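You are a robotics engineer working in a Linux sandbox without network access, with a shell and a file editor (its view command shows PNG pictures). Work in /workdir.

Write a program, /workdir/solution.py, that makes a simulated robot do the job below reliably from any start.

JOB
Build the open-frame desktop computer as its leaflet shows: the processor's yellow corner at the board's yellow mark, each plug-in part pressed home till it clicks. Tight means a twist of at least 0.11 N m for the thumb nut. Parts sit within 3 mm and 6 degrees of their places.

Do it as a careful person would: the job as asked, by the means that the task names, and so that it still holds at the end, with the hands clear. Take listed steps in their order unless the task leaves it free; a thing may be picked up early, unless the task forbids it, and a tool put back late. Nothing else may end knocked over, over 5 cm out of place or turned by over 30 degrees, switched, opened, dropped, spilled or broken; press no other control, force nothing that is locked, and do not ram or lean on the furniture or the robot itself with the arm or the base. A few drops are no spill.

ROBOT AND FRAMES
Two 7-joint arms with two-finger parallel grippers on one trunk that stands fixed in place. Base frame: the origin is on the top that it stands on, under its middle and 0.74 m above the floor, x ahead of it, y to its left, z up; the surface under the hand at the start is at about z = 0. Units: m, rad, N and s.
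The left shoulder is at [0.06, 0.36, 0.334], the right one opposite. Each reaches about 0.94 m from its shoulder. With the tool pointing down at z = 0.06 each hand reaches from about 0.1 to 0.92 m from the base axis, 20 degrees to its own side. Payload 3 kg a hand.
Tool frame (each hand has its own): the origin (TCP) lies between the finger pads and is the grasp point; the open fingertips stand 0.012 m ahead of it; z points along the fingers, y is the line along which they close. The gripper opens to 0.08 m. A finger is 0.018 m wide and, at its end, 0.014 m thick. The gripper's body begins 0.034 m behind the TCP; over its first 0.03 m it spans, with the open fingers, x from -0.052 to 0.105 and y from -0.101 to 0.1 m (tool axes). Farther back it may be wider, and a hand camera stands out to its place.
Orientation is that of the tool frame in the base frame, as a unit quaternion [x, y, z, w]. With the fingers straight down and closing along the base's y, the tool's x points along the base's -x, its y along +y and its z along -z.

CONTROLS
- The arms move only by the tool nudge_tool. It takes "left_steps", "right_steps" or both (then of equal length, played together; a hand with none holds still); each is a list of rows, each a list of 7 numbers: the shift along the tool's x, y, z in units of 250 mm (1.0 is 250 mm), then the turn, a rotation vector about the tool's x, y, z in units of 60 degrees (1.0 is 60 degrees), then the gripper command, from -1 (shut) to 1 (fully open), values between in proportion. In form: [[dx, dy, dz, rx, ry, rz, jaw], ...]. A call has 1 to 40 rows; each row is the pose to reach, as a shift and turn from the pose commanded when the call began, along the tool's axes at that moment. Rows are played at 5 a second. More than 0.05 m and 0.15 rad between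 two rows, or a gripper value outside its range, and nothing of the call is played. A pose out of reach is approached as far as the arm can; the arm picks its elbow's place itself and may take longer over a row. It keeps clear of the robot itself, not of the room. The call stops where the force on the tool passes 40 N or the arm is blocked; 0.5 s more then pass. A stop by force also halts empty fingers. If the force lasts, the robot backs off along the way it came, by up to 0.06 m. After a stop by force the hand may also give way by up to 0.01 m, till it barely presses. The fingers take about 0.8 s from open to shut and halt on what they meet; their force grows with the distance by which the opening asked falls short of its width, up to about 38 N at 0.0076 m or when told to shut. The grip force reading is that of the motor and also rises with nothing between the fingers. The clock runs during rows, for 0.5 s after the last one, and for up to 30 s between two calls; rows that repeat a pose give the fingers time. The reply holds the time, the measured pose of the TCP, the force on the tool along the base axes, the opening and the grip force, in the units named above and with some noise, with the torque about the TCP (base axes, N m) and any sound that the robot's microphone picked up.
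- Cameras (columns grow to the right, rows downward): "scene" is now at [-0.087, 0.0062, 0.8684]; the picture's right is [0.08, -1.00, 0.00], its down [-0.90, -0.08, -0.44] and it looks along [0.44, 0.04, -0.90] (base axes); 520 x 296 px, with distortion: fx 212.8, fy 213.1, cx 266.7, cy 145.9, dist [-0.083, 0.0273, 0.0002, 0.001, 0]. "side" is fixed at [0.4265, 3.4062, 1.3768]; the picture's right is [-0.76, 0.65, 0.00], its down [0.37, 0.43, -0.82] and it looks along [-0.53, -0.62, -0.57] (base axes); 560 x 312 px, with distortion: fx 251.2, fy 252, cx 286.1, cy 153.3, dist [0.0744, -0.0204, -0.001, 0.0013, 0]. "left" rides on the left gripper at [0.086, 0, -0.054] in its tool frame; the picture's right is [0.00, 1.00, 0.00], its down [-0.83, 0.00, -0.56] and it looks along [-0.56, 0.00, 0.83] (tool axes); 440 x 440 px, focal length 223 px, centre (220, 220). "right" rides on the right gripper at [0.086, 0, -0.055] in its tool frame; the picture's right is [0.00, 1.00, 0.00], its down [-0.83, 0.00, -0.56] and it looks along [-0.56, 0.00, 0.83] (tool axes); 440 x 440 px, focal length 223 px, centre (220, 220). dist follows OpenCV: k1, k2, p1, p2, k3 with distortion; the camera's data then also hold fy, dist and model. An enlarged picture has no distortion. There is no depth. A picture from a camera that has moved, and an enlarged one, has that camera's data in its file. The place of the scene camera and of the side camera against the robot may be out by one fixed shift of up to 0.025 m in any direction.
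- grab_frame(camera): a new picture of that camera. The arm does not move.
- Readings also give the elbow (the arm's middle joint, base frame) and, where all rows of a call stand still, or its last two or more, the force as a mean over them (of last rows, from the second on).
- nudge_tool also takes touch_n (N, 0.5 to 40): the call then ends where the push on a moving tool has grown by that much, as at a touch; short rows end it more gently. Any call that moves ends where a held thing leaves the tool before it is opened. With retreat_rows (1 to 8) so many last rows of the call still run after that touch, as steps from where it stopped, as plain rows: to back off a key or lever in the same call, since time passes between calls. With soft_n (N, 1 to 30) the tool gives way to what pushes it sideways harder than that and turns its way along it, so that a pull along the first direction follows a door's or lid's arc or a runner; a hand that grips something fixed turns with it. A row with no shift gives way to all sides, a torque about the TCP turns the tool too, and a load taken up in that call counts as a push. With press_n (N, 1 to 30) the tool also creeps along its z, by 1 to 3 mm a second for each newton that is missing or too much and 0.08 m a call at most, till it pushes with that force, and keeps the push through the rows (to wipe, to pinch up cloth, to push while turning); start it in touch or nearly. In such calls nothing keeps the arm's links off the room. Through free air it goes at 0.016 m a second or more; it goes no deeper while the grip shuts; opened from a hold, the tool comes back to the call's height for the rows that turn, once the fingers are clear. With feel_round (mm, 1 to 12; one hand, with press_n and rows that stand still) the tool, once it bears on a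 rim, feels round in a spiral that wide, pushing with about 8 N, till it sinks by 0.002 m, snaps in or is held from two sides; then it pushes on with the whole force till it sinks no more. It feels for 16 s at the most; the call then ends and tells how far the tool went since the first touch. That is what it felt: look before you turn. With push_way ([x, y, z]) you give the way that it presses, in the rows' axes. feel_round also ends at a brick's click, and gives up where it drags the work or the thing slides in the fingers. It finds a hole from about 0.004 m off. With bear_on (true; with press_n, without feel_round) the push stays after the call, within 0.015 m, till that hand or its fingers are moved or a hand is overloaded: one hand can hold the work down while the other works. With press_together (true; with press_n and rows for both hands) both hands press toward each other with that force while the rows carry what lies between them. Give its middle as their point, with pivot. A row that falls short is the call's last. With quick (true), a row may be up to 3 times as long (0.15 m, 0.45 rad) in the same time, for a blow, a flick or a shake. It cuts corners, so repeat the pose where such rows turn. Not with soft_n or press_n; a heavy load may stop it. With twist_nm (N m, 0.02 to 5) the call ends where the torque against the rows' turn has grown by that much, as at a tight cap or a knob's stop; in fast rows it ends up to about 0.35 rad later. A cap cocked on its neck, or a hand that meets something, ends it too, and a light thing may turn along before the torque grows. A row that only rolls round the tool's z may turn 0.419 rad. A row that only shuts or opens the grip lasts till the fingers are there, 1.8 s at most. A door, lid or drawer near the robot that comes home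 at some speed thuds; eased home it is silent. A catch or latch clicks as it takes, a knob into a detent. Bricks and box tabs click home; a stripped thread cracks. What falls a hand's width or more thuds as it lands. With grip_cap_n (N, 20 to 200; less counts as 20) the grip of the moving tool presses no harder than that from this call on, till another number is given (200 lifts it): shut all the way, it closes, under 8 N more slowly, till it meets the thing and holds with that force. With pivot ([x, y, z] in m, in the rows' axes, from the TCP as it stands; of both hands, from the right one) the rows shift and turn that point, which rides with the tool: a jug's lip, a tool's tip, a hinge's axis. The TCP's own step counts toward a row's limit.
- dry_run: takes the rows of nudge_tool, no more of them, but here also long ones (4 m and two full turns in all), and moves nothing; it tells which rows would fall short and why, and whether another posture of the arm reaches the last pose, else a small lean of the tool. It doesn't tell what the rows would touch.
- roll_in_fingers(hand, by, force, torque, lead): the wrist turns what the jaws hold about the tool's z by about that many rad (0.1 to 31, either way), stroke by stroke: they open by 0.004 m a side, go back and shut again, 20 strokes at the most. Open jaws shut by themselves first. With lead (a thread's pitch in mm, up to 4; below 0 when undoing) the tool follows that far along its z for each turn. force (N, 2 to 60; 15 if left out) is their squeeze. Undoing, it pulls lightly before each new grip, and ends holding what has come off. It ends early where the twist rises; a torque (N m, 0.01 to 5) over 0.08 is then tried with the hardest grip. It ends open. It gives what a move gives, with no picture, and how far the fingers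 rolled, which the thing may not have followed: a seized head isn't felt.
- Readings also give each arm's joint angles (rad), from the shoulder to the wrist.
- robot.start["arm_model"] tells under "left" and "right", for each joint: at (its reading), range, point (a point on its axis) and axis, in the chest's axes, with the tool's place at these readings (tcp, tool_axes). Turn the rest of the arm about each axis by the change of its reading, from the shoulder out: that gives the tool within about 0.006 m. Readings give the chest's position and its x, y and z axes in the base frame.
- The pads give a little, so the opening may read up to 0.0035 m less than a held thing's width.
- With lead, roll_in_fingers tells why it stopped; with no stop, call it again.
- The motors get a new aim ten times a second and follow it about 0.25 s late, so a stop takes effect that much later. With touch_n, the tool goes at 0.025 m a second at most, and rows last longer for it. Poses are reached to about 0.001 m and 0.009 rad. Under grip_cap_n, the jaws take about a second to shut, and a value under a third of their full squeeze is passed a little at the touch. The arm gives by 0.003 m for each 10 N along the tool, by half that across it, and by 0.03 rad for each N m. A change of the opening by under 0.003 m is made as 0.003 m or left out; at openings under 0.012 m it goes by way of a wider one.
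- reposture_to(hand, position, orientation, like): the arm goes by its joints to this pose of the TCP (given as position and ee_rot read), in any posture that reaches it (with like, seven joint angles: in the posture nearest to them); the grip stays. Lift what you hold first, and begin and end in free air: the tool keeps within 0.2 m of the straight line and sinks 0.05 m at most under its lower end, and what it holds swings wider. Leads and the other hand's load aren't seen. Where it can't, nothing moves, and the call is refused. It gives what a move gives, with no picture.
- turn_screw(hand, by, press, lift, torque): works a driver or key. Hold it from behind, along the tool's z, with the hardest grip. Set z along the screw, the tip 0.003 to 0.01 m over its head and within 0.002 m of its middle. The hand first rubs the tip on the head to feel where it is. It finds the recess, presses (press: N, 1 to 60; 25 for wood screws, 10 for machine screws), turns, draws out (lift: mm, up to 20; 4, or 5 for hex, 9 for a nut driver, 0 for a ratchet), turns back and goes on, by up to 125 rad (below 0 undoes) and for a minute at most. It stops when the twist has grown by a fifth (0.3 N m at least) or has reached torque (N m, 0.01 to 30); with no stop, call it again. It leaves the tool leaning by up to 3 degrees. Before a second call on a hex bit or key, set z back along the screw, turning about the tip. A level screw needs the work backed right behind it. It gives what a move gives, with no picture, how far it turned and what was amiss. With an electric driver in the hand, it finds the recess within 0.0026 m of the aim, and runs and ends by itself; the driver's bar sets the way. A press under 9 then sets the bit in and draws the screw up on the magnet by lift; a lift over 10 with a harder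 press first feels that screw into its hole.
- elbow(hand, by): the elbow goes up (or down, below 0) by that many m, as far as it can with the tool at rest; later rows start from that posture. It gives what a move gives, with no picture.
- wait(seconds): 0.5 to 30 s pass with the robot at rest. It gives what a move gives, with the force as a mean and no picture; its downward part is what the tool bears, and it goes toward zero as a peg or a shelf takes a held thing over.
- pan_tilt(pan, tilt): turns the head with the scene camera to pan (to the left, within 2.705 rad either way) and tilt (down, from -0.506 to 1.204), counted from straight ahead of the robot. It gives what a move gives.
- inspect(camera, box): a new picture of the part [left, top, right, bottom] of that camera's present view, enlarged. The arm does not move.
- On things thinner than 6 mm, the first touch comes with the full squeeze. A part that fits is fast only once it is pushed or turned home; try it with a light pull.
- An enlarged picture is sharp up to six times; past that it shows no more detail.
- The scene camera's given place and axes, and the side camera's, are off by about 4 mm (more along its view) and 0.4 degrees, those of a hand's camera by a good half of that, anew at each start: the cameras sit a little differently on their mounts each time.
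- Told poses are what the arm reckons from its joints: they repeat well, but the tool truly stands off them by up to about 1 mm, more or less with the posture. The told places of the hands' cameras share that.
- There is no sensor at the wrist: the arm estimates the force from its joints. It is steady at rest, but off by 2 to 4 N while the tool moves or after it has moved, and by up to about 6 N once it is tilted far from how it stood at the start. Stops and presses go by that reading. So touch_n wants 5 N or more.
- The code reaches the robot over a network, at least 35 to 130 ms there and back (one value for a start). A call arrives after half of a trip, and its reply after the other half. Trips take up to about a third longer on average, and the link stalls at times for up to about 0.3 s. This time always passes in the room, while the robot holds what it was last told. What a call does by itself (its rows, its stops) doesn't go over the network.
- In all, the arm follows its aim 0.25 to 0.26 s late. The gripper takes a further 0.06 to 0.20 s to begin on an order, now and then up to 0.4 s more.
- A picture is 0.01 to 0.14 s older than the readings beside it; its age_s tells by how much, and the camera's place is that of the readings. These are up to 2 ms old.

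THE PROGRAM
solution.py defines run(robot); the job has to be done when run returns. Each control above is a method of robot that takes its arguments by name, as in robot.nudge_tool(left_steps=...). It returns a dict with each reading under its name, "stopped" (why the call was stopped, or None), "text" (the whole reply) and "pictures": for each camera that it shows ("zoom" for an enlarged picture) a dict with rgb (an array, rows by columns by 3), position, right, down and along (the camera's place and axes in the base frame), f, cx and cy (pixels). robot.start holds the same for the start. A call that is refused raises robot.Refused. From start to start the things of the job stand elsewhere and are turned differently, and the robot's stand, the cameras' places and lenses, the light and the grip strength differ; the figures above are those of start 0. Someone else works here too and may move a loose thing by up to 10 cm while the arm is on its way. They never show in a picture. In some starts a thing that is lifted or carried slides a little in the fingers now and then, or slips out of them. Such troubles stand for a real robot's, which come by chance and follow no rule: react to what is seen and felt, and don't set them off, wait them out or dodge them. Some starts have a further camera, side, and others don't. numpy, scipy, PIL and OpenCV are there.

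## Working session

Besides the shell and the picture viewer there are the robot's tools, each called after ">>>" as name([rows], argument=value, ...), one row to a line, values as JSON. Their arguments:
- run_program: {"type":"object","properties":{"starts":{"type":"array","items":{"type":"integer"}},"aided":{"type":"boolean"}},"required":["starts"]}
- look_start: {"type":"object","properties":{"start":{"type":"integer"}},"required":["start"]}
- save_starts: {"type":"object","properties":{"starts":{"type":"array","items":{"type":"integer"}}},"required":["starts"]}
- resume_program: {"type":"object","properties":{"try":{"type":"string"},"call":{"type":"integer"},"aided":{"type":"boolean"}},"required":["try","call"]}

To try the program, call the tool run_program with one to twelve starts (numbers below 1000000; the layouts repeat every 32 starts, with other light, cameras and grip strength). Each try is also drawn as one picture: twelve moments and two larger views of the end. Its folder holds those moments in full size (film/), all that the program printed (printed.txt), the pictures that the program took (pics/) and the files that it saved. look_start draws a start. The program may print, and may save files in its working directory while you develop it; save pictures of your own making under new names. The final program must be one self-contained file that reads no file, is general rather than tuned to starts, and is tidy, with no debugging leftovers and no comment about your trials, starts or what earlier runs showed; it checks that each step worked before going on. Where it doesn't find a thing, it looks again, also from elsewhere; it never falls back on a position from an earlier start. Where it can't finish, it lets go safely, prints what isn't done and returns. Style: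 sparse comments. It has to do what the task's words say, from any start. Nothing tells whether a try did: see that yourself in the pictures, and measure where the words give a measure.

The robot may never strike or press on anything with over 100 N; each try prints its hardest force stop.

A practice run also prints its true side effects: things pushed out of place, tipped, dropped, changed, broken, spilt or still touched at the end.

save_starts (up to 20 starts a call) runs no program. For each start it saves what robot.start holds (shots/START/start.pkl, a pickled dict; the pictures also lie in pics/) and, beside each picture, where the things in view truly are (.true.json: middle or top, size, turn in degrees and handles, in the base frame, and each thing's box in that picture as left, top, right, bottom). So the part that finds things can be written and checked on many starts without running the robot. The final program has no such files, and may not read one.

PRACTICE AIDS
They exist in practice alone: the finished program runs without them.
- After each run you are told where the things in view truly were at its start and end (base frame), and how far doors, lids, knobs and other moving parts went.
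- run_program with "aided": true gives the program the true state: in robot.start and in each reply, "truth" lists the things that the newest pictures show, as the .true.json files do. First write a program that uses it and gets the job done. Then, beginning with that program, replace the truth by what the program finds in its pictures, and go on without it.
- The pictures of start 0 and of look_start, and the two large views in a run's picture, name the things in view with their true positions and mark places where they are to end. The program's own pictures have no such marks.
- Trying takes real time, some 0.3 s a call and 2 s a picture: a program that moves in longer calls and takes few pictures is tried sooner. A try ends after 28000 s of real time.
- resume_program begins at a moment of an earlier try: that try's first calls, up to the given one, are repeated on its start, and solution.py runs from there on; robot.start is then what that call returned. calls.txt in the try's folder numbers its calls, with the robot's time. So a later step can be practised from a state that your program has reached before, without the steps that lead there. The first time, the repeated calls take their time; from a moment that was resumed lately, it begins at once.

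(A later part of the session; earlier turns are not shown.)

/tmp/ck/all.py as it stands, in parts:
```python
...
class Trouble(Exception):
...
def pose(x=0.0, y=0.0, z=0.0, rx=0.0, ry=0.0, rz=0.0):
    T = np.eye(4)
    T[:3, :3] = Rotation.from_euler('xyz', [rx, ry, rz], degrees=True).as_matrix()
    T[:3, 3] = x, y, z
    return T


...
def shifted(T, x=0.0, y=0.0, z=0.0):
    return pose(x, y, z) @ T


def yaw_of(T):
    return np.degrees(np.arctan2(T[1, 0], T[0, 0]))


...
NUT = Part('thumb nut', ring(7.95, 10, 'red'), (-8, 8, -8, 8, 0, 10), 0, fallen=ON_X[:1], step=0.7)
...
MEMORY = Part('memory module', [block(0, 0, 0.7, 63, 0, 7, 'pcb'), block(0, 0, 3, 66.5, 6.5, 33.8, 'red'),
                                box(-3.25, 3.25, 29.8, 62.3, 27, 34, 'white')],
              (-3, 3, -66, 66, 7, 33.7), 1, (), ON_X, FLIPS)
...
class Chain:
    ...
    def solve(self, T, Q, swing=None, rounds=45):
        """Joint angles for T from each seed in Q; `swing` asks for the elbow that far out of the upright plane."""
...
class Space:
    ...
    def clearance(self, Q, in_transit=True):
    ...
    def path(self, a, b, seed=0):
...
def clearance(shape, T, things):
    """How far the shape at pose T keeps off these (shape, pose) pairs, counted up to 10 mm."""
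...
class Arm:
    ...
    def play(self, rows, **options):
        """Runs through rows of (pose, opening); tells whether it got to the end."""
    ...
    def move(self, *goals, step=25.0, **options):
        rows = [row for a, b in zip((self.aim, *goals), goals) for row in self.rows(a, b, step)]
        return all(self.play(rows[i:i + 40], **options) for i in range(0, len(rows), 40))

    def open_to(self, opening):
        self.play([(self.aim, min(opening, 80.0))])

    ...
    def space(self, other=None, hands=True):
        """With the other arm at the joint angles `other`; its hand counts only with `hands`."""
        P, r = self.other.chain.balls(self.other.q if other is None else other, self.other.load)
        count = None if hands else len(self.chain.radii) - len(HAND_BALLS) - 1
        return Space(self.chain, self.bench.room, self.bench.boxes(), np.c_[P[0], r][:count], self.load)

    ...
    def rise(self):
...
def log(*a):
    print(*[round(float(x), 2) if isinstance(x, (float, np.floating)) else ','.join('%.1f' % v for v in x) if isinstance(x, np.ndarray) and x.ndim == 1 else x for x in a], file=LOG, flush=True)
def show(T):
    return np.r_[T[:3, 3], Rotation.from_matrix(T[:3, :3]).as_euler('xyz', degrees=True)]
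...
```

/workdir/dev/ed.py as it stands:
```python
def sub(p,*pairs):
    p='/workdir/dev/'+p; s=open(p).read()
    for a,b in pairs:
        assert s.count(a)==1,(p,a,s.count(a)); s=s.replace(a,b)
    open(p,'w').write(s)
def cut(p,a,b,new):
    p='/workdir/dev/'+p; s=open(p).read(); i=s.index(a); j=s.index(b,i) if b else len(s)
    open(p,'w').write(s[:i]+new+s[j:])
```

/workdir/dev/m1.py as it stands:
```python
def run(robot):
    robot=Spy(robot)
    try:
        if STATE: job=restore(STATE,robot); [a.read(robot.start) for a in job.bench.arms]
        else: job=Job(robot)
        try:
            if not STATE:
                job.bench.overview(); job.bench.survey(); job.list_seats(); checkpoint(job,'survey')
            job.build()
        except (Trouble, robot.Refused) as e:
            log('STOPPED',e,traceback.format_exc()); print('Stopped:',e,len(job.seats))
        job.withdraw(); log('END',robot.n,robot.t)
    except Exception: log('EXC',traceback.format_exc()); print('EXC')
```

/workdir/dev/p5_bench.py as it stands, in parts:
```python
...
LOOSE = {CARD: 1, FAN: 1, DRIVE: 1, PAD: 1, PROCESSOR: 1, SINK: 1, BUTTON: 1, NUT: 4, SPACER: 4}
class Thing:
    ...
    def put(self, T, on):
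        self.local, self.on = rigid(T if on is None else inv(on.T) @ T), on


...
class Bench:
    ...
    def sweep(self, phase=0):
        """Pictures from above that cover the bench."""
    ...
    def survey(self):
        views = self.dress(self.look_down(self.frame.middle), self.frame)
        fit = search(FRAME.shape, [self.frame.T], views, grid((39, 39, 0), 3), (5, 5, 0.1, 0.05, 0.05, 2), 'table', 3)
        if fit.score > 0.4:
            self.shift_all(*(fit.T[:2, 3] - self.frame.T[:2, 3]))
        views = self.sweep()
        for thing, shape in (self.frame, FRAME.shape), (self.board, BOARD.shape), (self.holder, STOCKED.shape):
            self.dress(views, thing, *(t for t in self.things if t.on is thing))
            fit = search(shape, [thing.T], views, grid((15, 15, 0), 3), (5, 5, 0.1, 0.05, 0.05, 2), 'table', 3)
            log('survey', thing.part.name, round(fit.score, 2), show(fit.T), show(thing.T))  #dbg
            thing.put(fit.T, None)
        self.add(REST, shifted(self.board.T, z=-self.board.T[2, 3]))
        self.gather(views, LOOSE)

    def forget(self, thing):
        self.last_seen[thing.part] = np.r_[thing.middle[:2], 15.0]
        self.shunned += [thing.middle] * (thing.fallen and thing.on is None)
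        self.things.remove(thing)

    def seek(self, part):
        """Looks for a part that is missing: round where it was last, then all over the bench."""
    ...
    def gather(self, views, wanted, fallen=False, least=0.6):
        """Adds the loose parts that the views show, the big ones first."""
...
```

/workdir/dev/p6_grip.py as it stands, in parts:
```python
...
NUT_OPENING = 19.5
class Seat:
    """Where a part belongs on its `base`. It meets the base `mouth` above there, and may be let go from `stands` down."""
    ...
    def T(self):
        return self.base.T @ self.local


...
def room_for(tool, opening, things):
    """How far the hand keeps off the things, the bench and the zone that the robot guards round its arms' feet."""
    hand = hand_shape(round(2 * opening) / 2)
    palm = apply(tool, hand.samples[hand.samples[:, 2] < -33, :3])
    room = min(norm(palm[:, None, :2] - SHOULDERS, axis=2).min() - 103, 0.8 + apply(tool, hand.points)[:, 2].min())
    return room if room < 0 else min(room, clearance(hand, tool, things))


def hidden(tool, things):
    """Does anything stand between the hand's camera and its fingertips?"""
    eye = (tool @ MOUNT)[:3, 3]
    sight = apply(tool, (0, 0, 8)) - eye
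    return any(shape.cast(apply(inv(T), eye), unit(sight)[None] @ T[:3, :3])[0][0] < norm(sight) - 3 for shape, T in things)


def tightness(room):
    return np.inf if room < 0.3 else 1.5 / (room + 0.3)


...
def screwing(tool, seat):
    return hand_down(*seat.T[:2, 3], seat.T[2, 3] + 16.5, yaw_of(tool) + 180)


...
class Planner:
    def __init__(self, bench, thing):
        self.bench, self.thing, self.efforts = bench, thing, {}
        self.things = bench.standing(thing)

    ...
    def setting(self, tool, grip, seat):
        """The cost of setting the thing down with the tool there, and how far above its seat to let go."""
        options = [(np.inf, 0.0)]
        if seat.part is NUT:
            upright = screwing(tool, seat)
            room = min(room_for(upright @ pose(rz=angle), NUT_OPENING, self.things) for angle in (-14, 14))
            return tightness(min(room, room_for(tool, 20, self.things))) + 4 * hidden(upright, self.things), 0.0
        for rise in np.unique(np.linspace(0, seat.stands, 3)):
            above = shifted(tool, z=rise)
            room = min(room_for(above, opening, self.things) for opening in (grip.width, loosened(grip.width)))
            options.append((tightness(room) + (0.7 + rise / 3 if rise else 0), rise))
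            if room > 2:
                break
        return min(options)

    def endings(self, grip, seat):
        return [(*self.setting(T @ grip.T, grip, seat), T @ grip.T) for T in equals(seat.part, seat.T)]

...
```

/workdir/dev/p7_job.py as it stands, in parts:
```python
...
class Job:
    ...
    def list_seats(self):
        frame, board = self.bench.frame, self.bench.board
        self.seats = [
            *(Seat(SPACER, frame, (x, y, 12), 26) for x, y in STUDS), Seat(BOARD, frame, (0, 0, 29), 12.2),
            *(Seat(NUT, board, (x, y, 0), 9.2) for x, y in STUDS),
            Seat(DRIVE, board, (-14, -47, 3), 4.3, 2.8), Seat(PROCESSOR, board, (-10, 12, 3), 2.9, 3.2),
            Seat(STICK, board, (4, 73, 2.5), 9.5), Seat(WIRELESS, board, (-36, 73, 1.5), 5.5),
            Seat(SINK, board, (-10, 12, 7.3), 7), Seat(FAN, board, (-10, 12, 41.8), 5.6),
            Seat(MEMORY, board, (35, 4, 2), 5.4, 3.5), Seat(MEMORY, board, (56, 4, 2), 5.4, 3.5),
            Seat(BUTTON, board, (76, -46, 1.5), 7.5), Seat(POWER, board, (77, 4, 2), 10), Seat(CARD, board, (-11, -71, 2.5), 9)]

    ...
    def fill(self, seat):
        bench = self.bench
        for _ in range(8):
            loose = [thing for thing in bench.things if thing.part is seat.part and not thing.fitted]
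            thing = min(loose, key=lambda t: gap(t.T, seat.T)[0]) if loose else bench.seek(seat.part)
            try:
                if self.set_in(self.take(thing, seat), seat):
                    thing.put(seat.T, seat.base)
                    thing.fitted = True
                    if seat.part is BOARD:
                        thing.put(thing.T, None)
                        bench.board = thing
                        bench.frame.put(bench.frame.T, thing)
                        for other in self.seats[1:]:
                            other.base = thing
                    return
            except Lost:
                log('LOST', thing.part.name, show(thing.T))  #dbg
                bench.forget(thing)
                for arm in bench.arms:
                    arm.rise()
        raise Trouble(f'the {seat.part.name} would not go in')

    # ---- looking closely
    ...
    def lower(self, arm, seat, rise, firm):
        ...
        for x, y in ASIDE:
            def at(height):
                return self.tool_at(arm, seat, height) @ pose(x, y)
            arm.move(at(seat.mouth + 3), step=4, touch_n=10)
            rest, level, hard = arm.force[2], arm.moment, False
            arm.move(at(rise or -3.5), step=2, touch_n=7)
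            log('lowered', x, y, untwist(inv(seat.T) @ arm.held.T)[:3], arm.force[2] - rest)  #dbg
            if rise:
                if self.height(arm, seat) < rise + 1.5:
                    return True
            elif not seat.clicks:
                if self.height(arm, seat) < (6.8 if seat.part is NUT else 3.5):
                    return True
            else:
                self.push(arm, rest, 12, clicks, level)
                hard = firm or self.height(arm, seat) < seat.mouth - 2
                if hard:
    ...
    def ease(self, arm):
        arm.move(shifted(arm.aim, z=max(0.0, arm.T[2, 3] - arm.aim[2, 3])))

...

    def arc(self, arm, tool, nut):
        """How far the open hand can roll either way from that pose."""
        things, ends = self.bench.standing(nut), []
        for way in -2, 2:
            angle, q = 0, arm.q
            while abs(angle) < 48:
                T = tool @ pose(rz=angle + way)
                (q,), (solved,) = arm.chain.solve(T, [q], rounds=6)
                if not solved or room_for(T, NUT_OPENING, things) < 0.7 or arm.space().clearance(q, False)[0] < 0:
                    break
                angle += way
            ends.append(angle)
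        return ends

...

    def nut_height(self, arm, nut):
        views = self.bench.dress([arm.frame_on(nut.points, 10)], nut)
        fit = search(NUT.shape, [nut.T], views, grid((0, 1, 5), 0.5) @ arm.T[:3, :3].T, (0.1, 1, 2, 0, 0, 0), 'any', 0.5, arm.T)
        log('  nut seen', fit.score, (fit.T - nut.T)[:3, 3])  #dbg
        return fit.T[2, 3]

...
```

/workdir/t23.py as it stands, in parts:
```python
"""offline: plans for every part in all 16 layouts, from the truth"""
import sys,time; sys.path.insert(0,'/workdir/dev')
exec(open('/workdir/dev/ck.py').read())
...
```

```bash
cd /workdir && cat > /tmp/e.py <<'E'
import sys; sys.path.insert(0,'/workdir/dev')
from ed import *
sub('p6_grip.py',
("""        options = [(np.inf, 0.0)]
        if seat.part is NUT:
            upright = screwing(tool, seat)
            room = min(room_for(upright @ pose(rz=angle), NUT_OPENING, self.things) for angle in (-14, 14))
            return tightness(min(room, room_for(tool, 20, self.things))) + 4 * hidden(upright, self.things), 0.0
""","""        if seat.part is NUT:
            upright = screwing(tool, seat)
            cost = tightness(room_for(shifted(tool, z=4), 20, self.things)) + 4 * hidden(upright, self.things)
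            return cost + (np.isfinite(cost) and 60 / (np.ptp(self.arc(upright)) + 1)), 0.0
        options = [(np.inf, 0.0)]
"""),
("""    def endings(self, grip, seat):
""","""    def arc(self, tool):
        \"\"\"How far the hand can roll either way round a nut.\"\"\"
        def free(angle):
            key = round(yaw_of(tool @ pose(rz=angle)) / 2)
            if key not in self.rooms:
                self.rooms[key] = room_for(tool @ pose(rz=angle), NUT_OPENING, self.things)
            return self.rooms[key] > 0.5
        return [way * len(list(itertools.takewhile(free, way * np.arange(1, 25)))) for way in (-2, 2)]

    def endings(self, grip, seat):
"""),
("self.bench, self.thing, self.efforts = bench, thing, {}","self.bench, self.thing, self.efforts, self.rooms = bench, thing, {}, {}"))
sub('p7_job.py',
("Seat(MEMORY, board, (35, 4, 2), 5.4, 3.5), Seat(MEMORY, board, (56, 4, 2), 5.4, 3.5)","Seat(MEMORY, board, (35, 4, 2), 5.4, 3.8), Seat(MEMORY, board, (56, 4, 2), 5.4, 3.8)"),
("< rise + 1.5:","< rise + 1.2:"),
("""                    arm.rise()
        raise Trouble(f'the {seat.part.name} would not go in')""","""                    arm.rise()
                bench.seek(thing.part)
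        raise Trouble(f'the {seat.part.name} would not go in')"""))
cut('p7_job.py',"    def arc(self, arm, tool, nut):","    def nut_height(",'''    def rolls(self, arm, tool, nut):
        """The hand's poses along one stroke."""
        ends = []
        for end in Planner(self.bench, nut).arc(tool):
            reached, q = 0, arm.q
            for angle in np.linspace(0, end, 13):
                (q,), (solved,) = arm.chain.solve(tool @ pose(rz=angle), [q], rounds=6)
                if not solved or arm.space().clearance(q, False)[0] < 0:
                    break
                reached = angle
            ends.append(reached)
        span = max(ends[1] - ends[0], 10)
        log('arc', ends, show(tool))  #dbg
        return [tool @ pose(rz=angle) for angle in np.linspace(ends[0], ends[0] + span, int(span / 23.5) + 2)], span

    def screw_down(self, arm, seat):
        """Turns the nut by strokes until it has come down and resists; tells whether its thread took."""
        nut, squeeze = arm.held, arm.squeeze
        rolls, span = self.rolls(arm, screwing(arm.aim, seat), nut)
        self.ease(arm)
        arm.open_to(NUT_OPENING)
        nut.put(shifted(seat.T, z=4.3), seat.base)
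        arm.move(rolls[0])
        first, down, turned_by = self.nut_height(arm, nut), 0.0, 0.0
        stroke = [(T, 0) for T in rolls + rolls[-1:]] + [(T, NUT_OPENING) for T in rolls[::-1] + rolls[:1]]
        count = 40 // len(stroke)
        while down < 3.2 and turned_by < (3600 if down > 0.7 else 1200):
            if turned_by == 0 or down < 0.3 and turned_by > 400:
                for _ in range(int(200 / span) + 1):
                    arm.move(rolls[0] @ pose(z=-0.5))
                    arm.open_to(0)
                    arm.move(rolls[-1] @ pose(z=0.7))
                    arm.open_to(NUT_OPENING)
                arm.move(rolls[0])
            arm.play(stroke * count)
            turned_by += count * span
            down = first - self.nut_height(arm, nut)
            log('strokes', turned_by, down)  #dbg
        stops = []
        while down > 0.7 and len(stops) * span < 1200 and sum(stops[-5:]) < 3:
            arm.move(rolls[0])
            arm.open_to(0)
            stops.append(not arm.move(rolls[-1], twist_nm=0.007 * squeeze))
            arm.open_to(NUT_OPENING)
        arm.move(rolls[0])
        if stops:
            arm.play(stroke * min(count, int(70 / span) + 1))
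            down = first - self.nut_height(arm, nut)
        log('nut end', ''.join('.X'[s] for s in stops), down, first - seat.T[2, 3], 'N', squeeze, 't', self.robot.t)  #dbg
        arm.move(shifted(arm.aim, z=35), step=8)
        arm.rise()
        if stops and sum(stops[-5:]) < 3 and down < 3.2:
            raise Trouble('a thumb nut does not come tight')
        return bool(stops)

''')
sub('p5_bench.py',
("""        self.gather(views, LOOSE)
""","""        self.gather(views, LOOSE)
        for phase in 1, 2:
            missing = {part: count - sum(thing.part is part for thing in self.things) for part, count in LOOSE.items()}
            if any(missing.values()):
                self.gather(self.sweep(phase), {part: count for part, count in missing.items() if count}, least=0.57)
"""))
E
python3 /tmp/e.py && time OMP_NUM_THREADS=1 python3 t23.py 0 3 && python3 mk.py dev m1.py
```

```text
0 sp3 sp3 sp3 sp3 bo2 nu6 nu6 nu4 nu4 dr7 pr10 st2 ca2 si2 fa3 mo4 mo10 bu8h mo3 ca6h  56s
3 spinf[(170,395) rough 6 ('l', 135, 80, 12)] sp3 sp5 sp3 bo2 nu7 nu6 nuinf[(48,250) rough inf None] nu4 dr7 pr9 st2 ca2 si2 fa3 mo4 mo10 bu9h mo3 ca7h  84s
real	1m25.184s
user	2m19.763s
sys	0m0.835s
```

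>>> run_program(starts=[0,1,2,4,5,6,7,9])

```text
start 0: the program ran to its end; ended at 2664 s after 1789 calls; force stops 0; side effects: none; picture: runs/033_start0/film.png
truly, at the start (base frame, m): open computer frame middle [0.363, 0.08, 0.019], turned -91.0 degrees; main board middle [0.346, 0.33, 0.036], turned -92.0 degrees; brass spacer middle [0.515, 0.217, 0.007], turned 65.0 degrees; brass spacer middle [0.544, 0.466, 0.007], turned 140.0 degrees; processor middle [0.53, 0.299, 0.002], turned 92.0 degrees; thumb nut middle [0.395, 0.43, 0.005], turned 117.0 degrees; thumb nut middle [0.587, 0.47, 0.005], turned 130.0 degrees; memory module middle [0.396, -0.092, 0.026], turned -90.0 degrees; memory module middle [0.396, -0.13, 0.026], turned -90.0 degrees; graphics card middle [0.158, -0.147, 0.01], turned 89.0 degrees; power module middle [0.421, -0.175, 0.029], turned -90.0 degrees; power button module middle [0.282, -0.291, 0.016], turned -79.0 degrees; drive module middle [0.516, -0.189, 0.007], turned -74.0 degrees; heat sink middle [0.541, 0.085, 0.02], turned -90.0 degrees; cooling fan middle [0.534, -0.063, 0.007], turned -91.0 degrees; computer leaflet middle [0.683, 0.09, 0.133], turned -90.0 degrees
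truly, at the end (base frame, m): open computer frame middle [0.361, 0.08, 0.019], turned -92.0 degrees; main board middle [0.362, 0.079, 0.042], turned -92.0 degrees; brass spacer middle [0.439, 0.154, 0.019], turned 82.0 degrees; brass spacer middle [0.436, 0.002, 0.019], turned 139.0 degrees; processor middle [0.374, 0.089, 0.034], turned -91.0 degrees; thumb nut middle [0.283, 0.006, 0.034], turned -57.0 degrees; thumb nut middle [0.439, 0.153, 0.034], turned -111.0 degrees; thumb nut middle [0.435, 0.002, 0.034], turned -5.0 degrees; memory module middle [0.365, 0.043, 0.048], turned -91.0 degrees; memory module middle [0.364, 0.022, 0.048], turned -92.0 degrees; graphics card middle [0.158, -0.147, 0.01], turned 89.0 degrees; wireless card middle [0.435, 0.113, 0.047], turned -91.0 degrees; boot stick middle [0.435, 0.073, 0.053], turned -92.0 degrees; power module middle [0.42, -0.175, 0.029], turned -90.0 degrees; power button module middle [0.314, 0.004, 0.043], turned 89.0 degrees; drive module middle [0.315, 0.094, 0.038], turned 88.0 degrees
Stopped: the power module was not found 2

start 1: the program ran to its end; ended at 2458 s after 1622 calls; force stops 0; side effects: none; picture: runs/033_start1/film.png
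truly, at the start (base frame, m): open computer frame middle [0.353, -0.061, 0.019], turned -88.0 degrees; main board middle [0.33, 0.17, 0.036], turned -90.0 degrees; brass spacer middle [0.449, 0.104, 0.007], turned 180.0 degrees; brass spacer middle [0.591, 0.228, 0.007], turned 123.0 degrees; brass spacer middle [0.512, 0.227, 0.007], turned -122.0 degrees; processor middle [0.509, 0.148, 0.002], turned 168.0 degrees; memory module middle [0.365, -0.293, 0.026], turned -87.0 degrees; memory module middle [0.367, -0.331, 0.026], turned -87.0 degrees; graphics card middle [0.452, -0.553, 0.014], turned -33.0 degrees; wireless card middle [0.413, -0.463, 0.025], turned -87.0 degrees; boot stick middle [0.365, -0.466, 0.03], turned -87.0 degrees; power module middle [0.394, -0.374, 0.029], turned -87.0 degrees; power button module middle [0.23, -0.214, 0.008], turned 60.0 degrees; drive module middle [0.556, -0.32, 0.007], turned -73.0 degrees; heat sink middle [0.53, -0.076, 0.02], turned -86.0 degrees; cooling fan middle [0.528, -0.212, 0.007], turned -80.0 degrees
truly, at the end (base frame, m): open computer frame middle [0.352, -0.06, 0.019], turned -88.0 degrees; main board middle [0.352, -0.061, 0.042], turned -88.0 degrees; brass spacer middle [0.273, 0.012, 0.019], turned 161.0 degrees; brass spacer middle [0.432, -0.133, 0.019], turned 116.0 degrees; brass spacer middle [0.425, 0.018, 0.019], turned -130.0 degrees; processor middle [0.363, -0.051, 0.034], turned -88.0 degrees; thumb nut middle [0.431, -0.133, 0.034], turned 111.0 degrees; thumb nut middle [0.424, 0.019, 0.034], turned 172.0 degrees; thumb nut middle [0.279, -0.14, 0.034], turned 84.0 degrees; thumb nut middle [0.272, 0.012, 0.034], turned -17.0 degrees; memory module middle [0.11, -0.114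, 0.003], turned -3.0 degrees; memory module middle [0.357, -0.097, 0.048], turned -87.0 degrees; graphics card middle [0.452, -0.553, 0.014], turned -33.0 degrees; wireless card middle [0.422, -0.022, 0.047], turned -87.0 degrees; boot stick middle [0.425, -0.062, 0.053], turned -88.0 degrees; power module middle [0.394, -0.374, 0.029], turned -87.0 degrees
Stopped: no grip on the memory module 4

start 2: the program ran to its end; ended at 2650 s after 1744 calls; force stops 0; side effects: none; picture: runs/033_start2/film.png
truly, at the start (base frame, m): open computer frame middle [0.271, -0.052, 0.019], turned 86.0 degrees; main board middle [0.34, 0.173, 0.036], turned -92.0 degrees; brass spacer middle [0.41, 0.055, 0.007], turned -166.0 degrees; brass spacer middle [0.477, 0.009, 0.007], turned -150.0 degrees; processor middle [0.484, 0.128, 0.002], turned 162.0 degrees; thumb nut middle [0.412, -0.15, 0.005], turned 2.0 degrees; thumb nut middle [0.546, 0.249, 0.005], turned -82.0 degrees; memory module middle [0.41, -0.272, 0.026], turned -95.0 degrees; memory module middle [0.407, -0.31, 0.026], turned -95.0 degrees; graphics card middle [0.289, -0.475, 0.017], turned 29.0 degrees; wireless card middle [0.432, -0.448, 0.025], turned -95.0 degrees; boot stick middle [0.384, -0.444, 0.03], turned -95.0 degrees; power module middle [0.427, -0.357, 0.029], turned -95.0 degrees; power button module middle [0.138, -0.233, 0.008], turned 141.0 degrees; drive module middle [0.533, -0.275, 0.007], turned -107.0 degrees; heat sink middle [0.497, -0.149, 0.02], turned 111.0 degrees
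truly, at the end (base frame, m): open computer frame middle [0.272, -0.054, 0.019], turned 86.0 degrees; main board middle [0.273, -0.053, 0.042], turned 86.0 degrees; brass spacer middle [0.191, -0.124, 0.019], turned 129.0 degrees; brass spacer middle [0.343, -0.135, 0.019], turned -171.0 degrees; processor middle [0.26, -0.062, 0.034], turned 86.0 degrees; thumb nut middle [0.191, -0.124, 0.034], turned 166.0 degrees; thumb nut middle [0.353, 0.017, 0.034], turned -52.0 degrees; thumb nut middle [0.342, -0.135, 0.034], turned -73.0 degrees; thumb nut middle [0.202, 0.027, 0.034], turned 118.0 degrees; memory module middle [0.031, 0.198, 0.003], turned -34.0 degrees; memory module middle [0.526, 0.288, 0.003], turned -34.0 degrees; graphics card middle [0.288, -0.474, 0.017], turned 29.0 degrees; wireless card middle [0.198, -0.084, 0.047], turned 86.0 degrees; boot stick middle [0.2, -0.044, 0.054], turned -94.0 degrees; power module middle [0.426, -0.357, 0.029], turned -95.0 degrees; power button module middle [0.138, -0.233, 0.008], turned 141.0 degrees
Stopped: no grip on the memory module 5

start 4: the program ran to its end; ended at 2419 s after 1564 calls; force stops 0; side effects: none; picture: runs/033_start4/film.png
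truly, at the start (base frame, m): open computer frame middle [0.349, -0.046, 0.019], turned -90.0 degrees; main board middle [0.353, 0.181, 0.036], turned -83.0 degrees; brass spacer middle [0.592, 0.194, 0.007], turned -47.0 degrees; processor middle [0.511, 0.113, 0.002], turned -170.0 degrees; thumb nut middle [0.554, 0.197, 0.005], turned -60.0 degrees; memory module middle [0.365, -0.221, 0.026], turned -91.0 degrees; memory module middle [0.364, -0.259, 0.026], turned -91.0 degrees; graphics card middle [0.301, -0.528, 0.01], turned -166.0 degrees; wireless card middle [0.4, -0.395, 0.025], turned -91.0 degrees; boot stick middle [0.352, -0.394, 0.03], turned -91.0 degrees; power module middle [0.388, -0.305, 0.029], turned -91.0 degrees; power button module middle [0.232, -0.382, 0.016], turned -35.0 degrees; drive module middle [0.531, -0.343, 0.007], turned -100.0 degrees; heat sink middle [0.504, -0.061, 0.02], turned -179.0 degrees; cooling fan middle [0.508, -0.228, 0.007], turned -61.0 degrees; computer leaflet middle [0.683, -0.06, 0.133], turned -90.0 degrees
truly, at the end (base frame, m): open computer frame middle [0.348, -0.045, 0.019], turned -90.0 degrees; main board middle [0.348, -0.046, 0.042], turned -90.0 degrees; brass spacer middle [0.425, 0.03, 0.019], turned -46.0 degrees; processor middle [0.36, -0.036, 0.034], turned -90.0 degrees; thumb nut middle [0.425, 0.03, 0.034], turned 68.0 degrees; thumb nut middle [0.424, -0.122, 0.034], turned 140.0 degrees; thumb nut middle [0.272, -0.121, 0.034], turned 118.0 degrees; memory module middle [0.352, -0.082, 0.048], turned -90.0 degrees; memory module middle [0.352, -0.103, 0.048], turned -90.0 degrees; graphics card middle [0.27, -0.051, 0.067], turned -90.0 degrees; wireless card middle [0.42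, -0.01, 0.047], turned -90.0 degrees; boot stick middle [0.421, -0.05, 0.053], turned -90.0 degrees; power module middle [0.352, -0.123, 0.052], turned -90.0 degrees; power button module middle [0.302, -0.122, 0.043], turned -90.0 degrees; drive module middle [0.301, -0.032, 0.038], turned -90.0 degrees; heat sink middle [0.36, -0.036, 0.056], turned -91.0 degrees

start 5: the program ran to its end; ended at 2391 s after 1568 calls; force stops 0; side effects: none; picture: runs/033_start5/film.png
truly, at the start (base frame, m): open computer frame middle [0.362, 0.026, 0.019], turned -94.0 degrees; main board middle [0.325, 0.314, 0.036], turned -93.0 degrees; brass spacer middle [0.623, 0.323, 0.007], turned -44.0 degrees; brass spacer middle [0.543, 0.256, 0.007], turned -21.0 degrees; brass spacer middle [0.455, 0.283, 0.007], turned -69.0 degrees; processor middle [0.538, 0.169, 0.002], turned 146.0 degrees; thumb nut middle [0.445, 0.365, 0.005], turned -167.0 degrees; thumb nut middle [0.483, 0.209, 0.005], turned 173.0 degrees; memory module middle [0.402, -0.191, 0.026], turned -89.0 degrees; memory module middle [0.403, -0.229, 0.026], turned -89.0 degrees; graphics card middle [0.079, -0.17, 0.01], turned 82.0 degrees; wireless card middle [0.444, -0.363, 0.025], turned -89.0 degrees; boot stick middle [0.395, -0.364, 0.03], turned -89.0 degrees; power module middle [0.429, -0.273, 0.029], turned -89.0 degrees; power button module middle [0.183, 0.01, 0.008], turned -115.0 degrees; drive module middle [0.622, -0.239, 0.007], turned -112.0 degrees
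truly, at the end (base frame, m): open computer frame middle [0.362, 0.027, 0.019], turned -94.0 degrees; main board middle [0.362, 0.026, 0.042], turned -95.0 degrees; brass spacer middle [0.432, -0.055, 0.019], turned -19.0 degrees; brass spacer middle [0.28, -0.044, 0.019], turned 7.0 degrees; brass spacer middle [0.443, 0.097, 0.019], turned -73.0 degrees; processor middle [0.375, 0.035, 0.034], turned -95.0 degrees; thumb nut middle [0.443, 0.097, 0.034], turned -5.0 degrees; thumb nut middle [0.432, -0.055, 0.034], turned -83.0 degrees; thumb nut middle [0.28, -0.044, 0.034], turned 109.0 degrees; thumb nut middle [0.292, 0.108, 0.034], turned 107.0 degrees; memory module middle [0.363, -0.01, 0.048], turned -95.0 degrees; memory module middle [0.078, 0.123, 0.003], turned -60.0 degrees; graphics card middle [0.079, -0.17, 0.01], turned 82.0 degrees; wireless card middle [0.436, 0.057, 0.047], turned -95.0 degrees; boot stick middle [0.434, 0.017, 0.053], turned -95.0 degrees; power module middle [0.428, -0.273, 0.029], turned -89.0 degrees
Stopped: the memory module would not go in 4

start 6: the program ran to its end; ended at 1709 s after 1094 calls; force stops 0; side effects: none; picture: runs/033_start6/film.png
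truly, at the start (base frame, m): open computer frame middle [0.362, -0.045, 0.019], turned -89.0 degrees; main board middle [0.364, 0.181, 0.036], turned -92.0 degrees; brass spacer middle [0.544, 0.207, 0.007], turned 5.0 degrees; brass spacer middle [0.538, -0.006, 0.007], turned -55.0 degrees; brass spacer middle [0.479, 0.182, 0.007], turned 23.0 degrees; brass spacer middle [0.502, 0.381, 0.007], turned -28.0 degrees; processor middle [0.517, 0.105, 0.01], turned 31.0 degrees; thumb nut middle [0.519, 0.328, 0.005], turned 89.0 degrees; memory module middle [0.363, -0.215, 0.026], turned -83.0 degrees; memory module middle [0.368, -0.253, 0.026], turned -83.0 degrees; graphics card middle [0.192, -0.032, 0.01], turned 96.0 degrees; wireless card middle [0.423, -0.382, 0.025], turned -83.0 degrees; boot stick middle [0.375, -0.388, 0.03], turned -83.0 degrees; power module middle [0.398, -0.294, 0.029], turned -83.0 degrees; power button module middle [0.377, -0.163, 0.008], turned 88.0 degrees; drive module middle [0.452, -0.493, 0.007], turned -63.0 degrees
truly, at the end (base frame, m): open computer frame middle [0.361, -0.045, 0.019], turned -89.0 degrees; main board middle [0.362, -0.045, 0.042], turned -90.0 degrees; brass spacer middle [0.287, -0.122, 0.019], turned 6.0 degrees; brass spacer middle [0.437, 0.032, 0.019], turned -46.0 degrees; brass spacer middle [0.285, 0.031, 0.019], turned 23.0 degrees; brass spacer middle [0.439, -0.12, 0.019], turned -37.0 degrees; processor middle [0.373, -0.036, 0.034], turned -90.0 degrees; thumb nut middle [0.438, -0.12, 0.034], turned -20.0 degrees; thumb nut middle [0.286, -0.122, 0.034], turned -95.0 degrees; thumb nut middle [0.437, 0.032, 0.034], turned 140.0 degrees; thumb nut middle [0.285, 0.03, 0.034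], turned -63.0 degrees; memory module middle [0.362, -0.215, 0.026], turned -83.0 degrees; memory module middle [0.367, -0.252, 0.026], turned -83.0 degrees; graphics card middle [0.192, -0.032, 0.01], turned 96.0 degrees; wireless card middle [0.421, -0.382, 0.025], turned -83.0 degrees; boot stick middle [0.435, -0.049, 0.053], turned -90.0 degrees
Stopped: no grip on the wireless card 8

start 7: the program ran to its end; ended at 1003 s after 353 calls; force stops 0; side effects: none; picture: runs/033_start7/film.png
truly, at the start (base frame, m): open computer frame middle [0.297, -0.141, 0.019], turned 1.0 degrees; main board middle [0.318, 0.131, 0.036], turned -95.0 degrees; brass spacer middle [0.442, 0.096, 0.007], turned 84.0 degrees; processor middle [0.484, -0.024, 0.016], turned -5.0 degrees; thumb nut middle [0.469, 0.216, 0.005], turned -104.0 degrees; thumb nut middle [0.484, 0.139, 0.005], turned 74.0 degrees; memory module middle [0.346, -0.292, 0.026], turned -90.0 degrees; memory module middle [0.346, -0.33, 0.026], turned -90.0 degrees; graphics card middle [0.394, -0.575, 0.01], turned -162.0 degrees; wireless card middle [0.384, -0.465, 0.025], turned -90.0 degrees; boot stick middle [0.336, -0.465, 0.03], turned -90.0 degrees; power module middle [0.371, -0.375, 0.029], turned -90.0 degrees; power button module middle [0.264, -0.365, 0.016], turned -52.0 degrees; drive module middle [0.544, -0.423, 0.007], turned -173.0 degrees; heat sink middle [0.476, -0.124, 0.02], turned -82.0 degrees; cooling fan middle [0.48, -0.23, 0.007], turned -90.0 degrees
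truly, at the end (base frame, m): open computer frame middle [0.297, -0.141, 0.019], turned 1.0 degrees; main board middle [0.318, 0.131, 0.036], turned -95.0 degrees; brass spacer middle [0.442, 0.096, 0.007], turned 84.0 degrees; processor middle [0.484, -0.024, 0.016], turned -5.0 degrees; thumb nut middle [0.469, 0.216, 0.005], turned -104.0 degrees; thumb nut middle [0.153, -0.001, 0.005], turned -154.0 degrees; thumb nut middle [0.484, 0.139, 0.005], turned 74.0 degrees; memory module middle [0.346, -0.292, 0.026], turned -90.0 degrees; memory module middle [0.346, -0.33, 0.026], turned -90.0 degrees; graphics card middle [0.394, -0.575, 0.01], turned -162.0 degrees; wireless card middle [0.384, -0.465, 0.025], turned -90.0 degrees; boot stick middle [0.336, -0.465, 0.03], turned -90.0 degrees; power module middle [0.371, -0.375, 0.029], turned -90.0 degrees; power button module middle [0.264, -0.365, 0.016], turned -52.0 degrees; drive module middle [0.544, -0.423, 0.007], turned -173.0 degrees; heat sink middle [0.476, -0.124, 0.02], turned -82.0 degrees
Stopped: no grip on the spacer 20

start 9: the program ran to its end; ended at 1730 s after 867 calls; force stops 0; side effects: none; picture: runs/033_start9/film.png
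truly, at the start (base frame, m): open computer frame middle [0.332, -0.067, 0.019], turned -88.0 degrees; main board middle [0.353, 0.198, 0.036], turned -90.0 degrees; brass spacer middle [0.476, 0.222, 0.007], turned -53.0 degrees; brass spacer middle [0.462, 0.276, 0.007], turned -179.0 degrees; processor middle [0.496, 0.114, 0.002], turned -116.0 degrees; thumb nut middle [0.631, 0.289, 0.005], turned 173.0 degrees; memory module middle [0.389, -0.24, 0.026], turned -89.0 degrees; memory module middle [0.39, -0.278, 0.026], turned -89.0 degrees; graphics card middle [0.615, -0.408, 0.01], turned 126.0 degrees; wireless card middle [0.431, -0.412, 0.025], turned -89.0 degrees; boot stick middle [0.383, -0.413, 0.03], turned -89.0 degrees; power module middle [0.416, -0.323, 0.029], turned -89.0 degrees; power button module middle [0.244, -0.332, 0.016], turned 156.0 degrees; drive module middle [0.309, -0.517, 0.007], turned 50.0 degrees; heat sink middle [0.534, -0.078, 0.02], turned -89.0 degrees; cooling fan middle [0.521, -0.153, 0.007], turned -84.0 degrees
truly, at the end (base frame, m): open computer frame middle [0.331, -0.066, 0.019], turned -88.0 degrees; main board middle [0.331, -0.067, 0.042], turned -88.0 degrees; brass spacer middle [0.405, 0.012, 0.019], turned -52.0 degrees; brass spacer middle [0.409, -0.14, 0.019], turned -178.0 degrees; processor middle [0.496, 0.114, 0.002], turned -116.0 degrees; thumb nut middle [0.189, 0.184, 0.005], turned 6.0 degrees; thumb nut middle [0.631, 0.289, 0.005], turned 173.0 degrees; thumb nut middle [0.141, 0.04, 0.007], turned 170.0 degrees; thumb nut middle [0.253, 0.008, 0.034], turned 110.0 degrees; memory module middle [0.389, -0.24, 0.026], turned -89.0 degrees; memory module middle [0.39, -0.278, 0.026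], turned -89.0 degrees; graphics card middle [0.615, -0.408, 0.01], turned 126.0 degrees; wireless card middle [0.431, -0.412, 0.025], turned -89.0 degrees; boot stick middle [0.383, -0.413, 0.03], turned -89.0 degrees; power module middle [0.416, -0.323, 0.029], turned -89.0 degrees; power button module middle [0.244, -0.332, 0.016], turned 156.0 degrees
Stopped: the thumb nut would not go in 14
```

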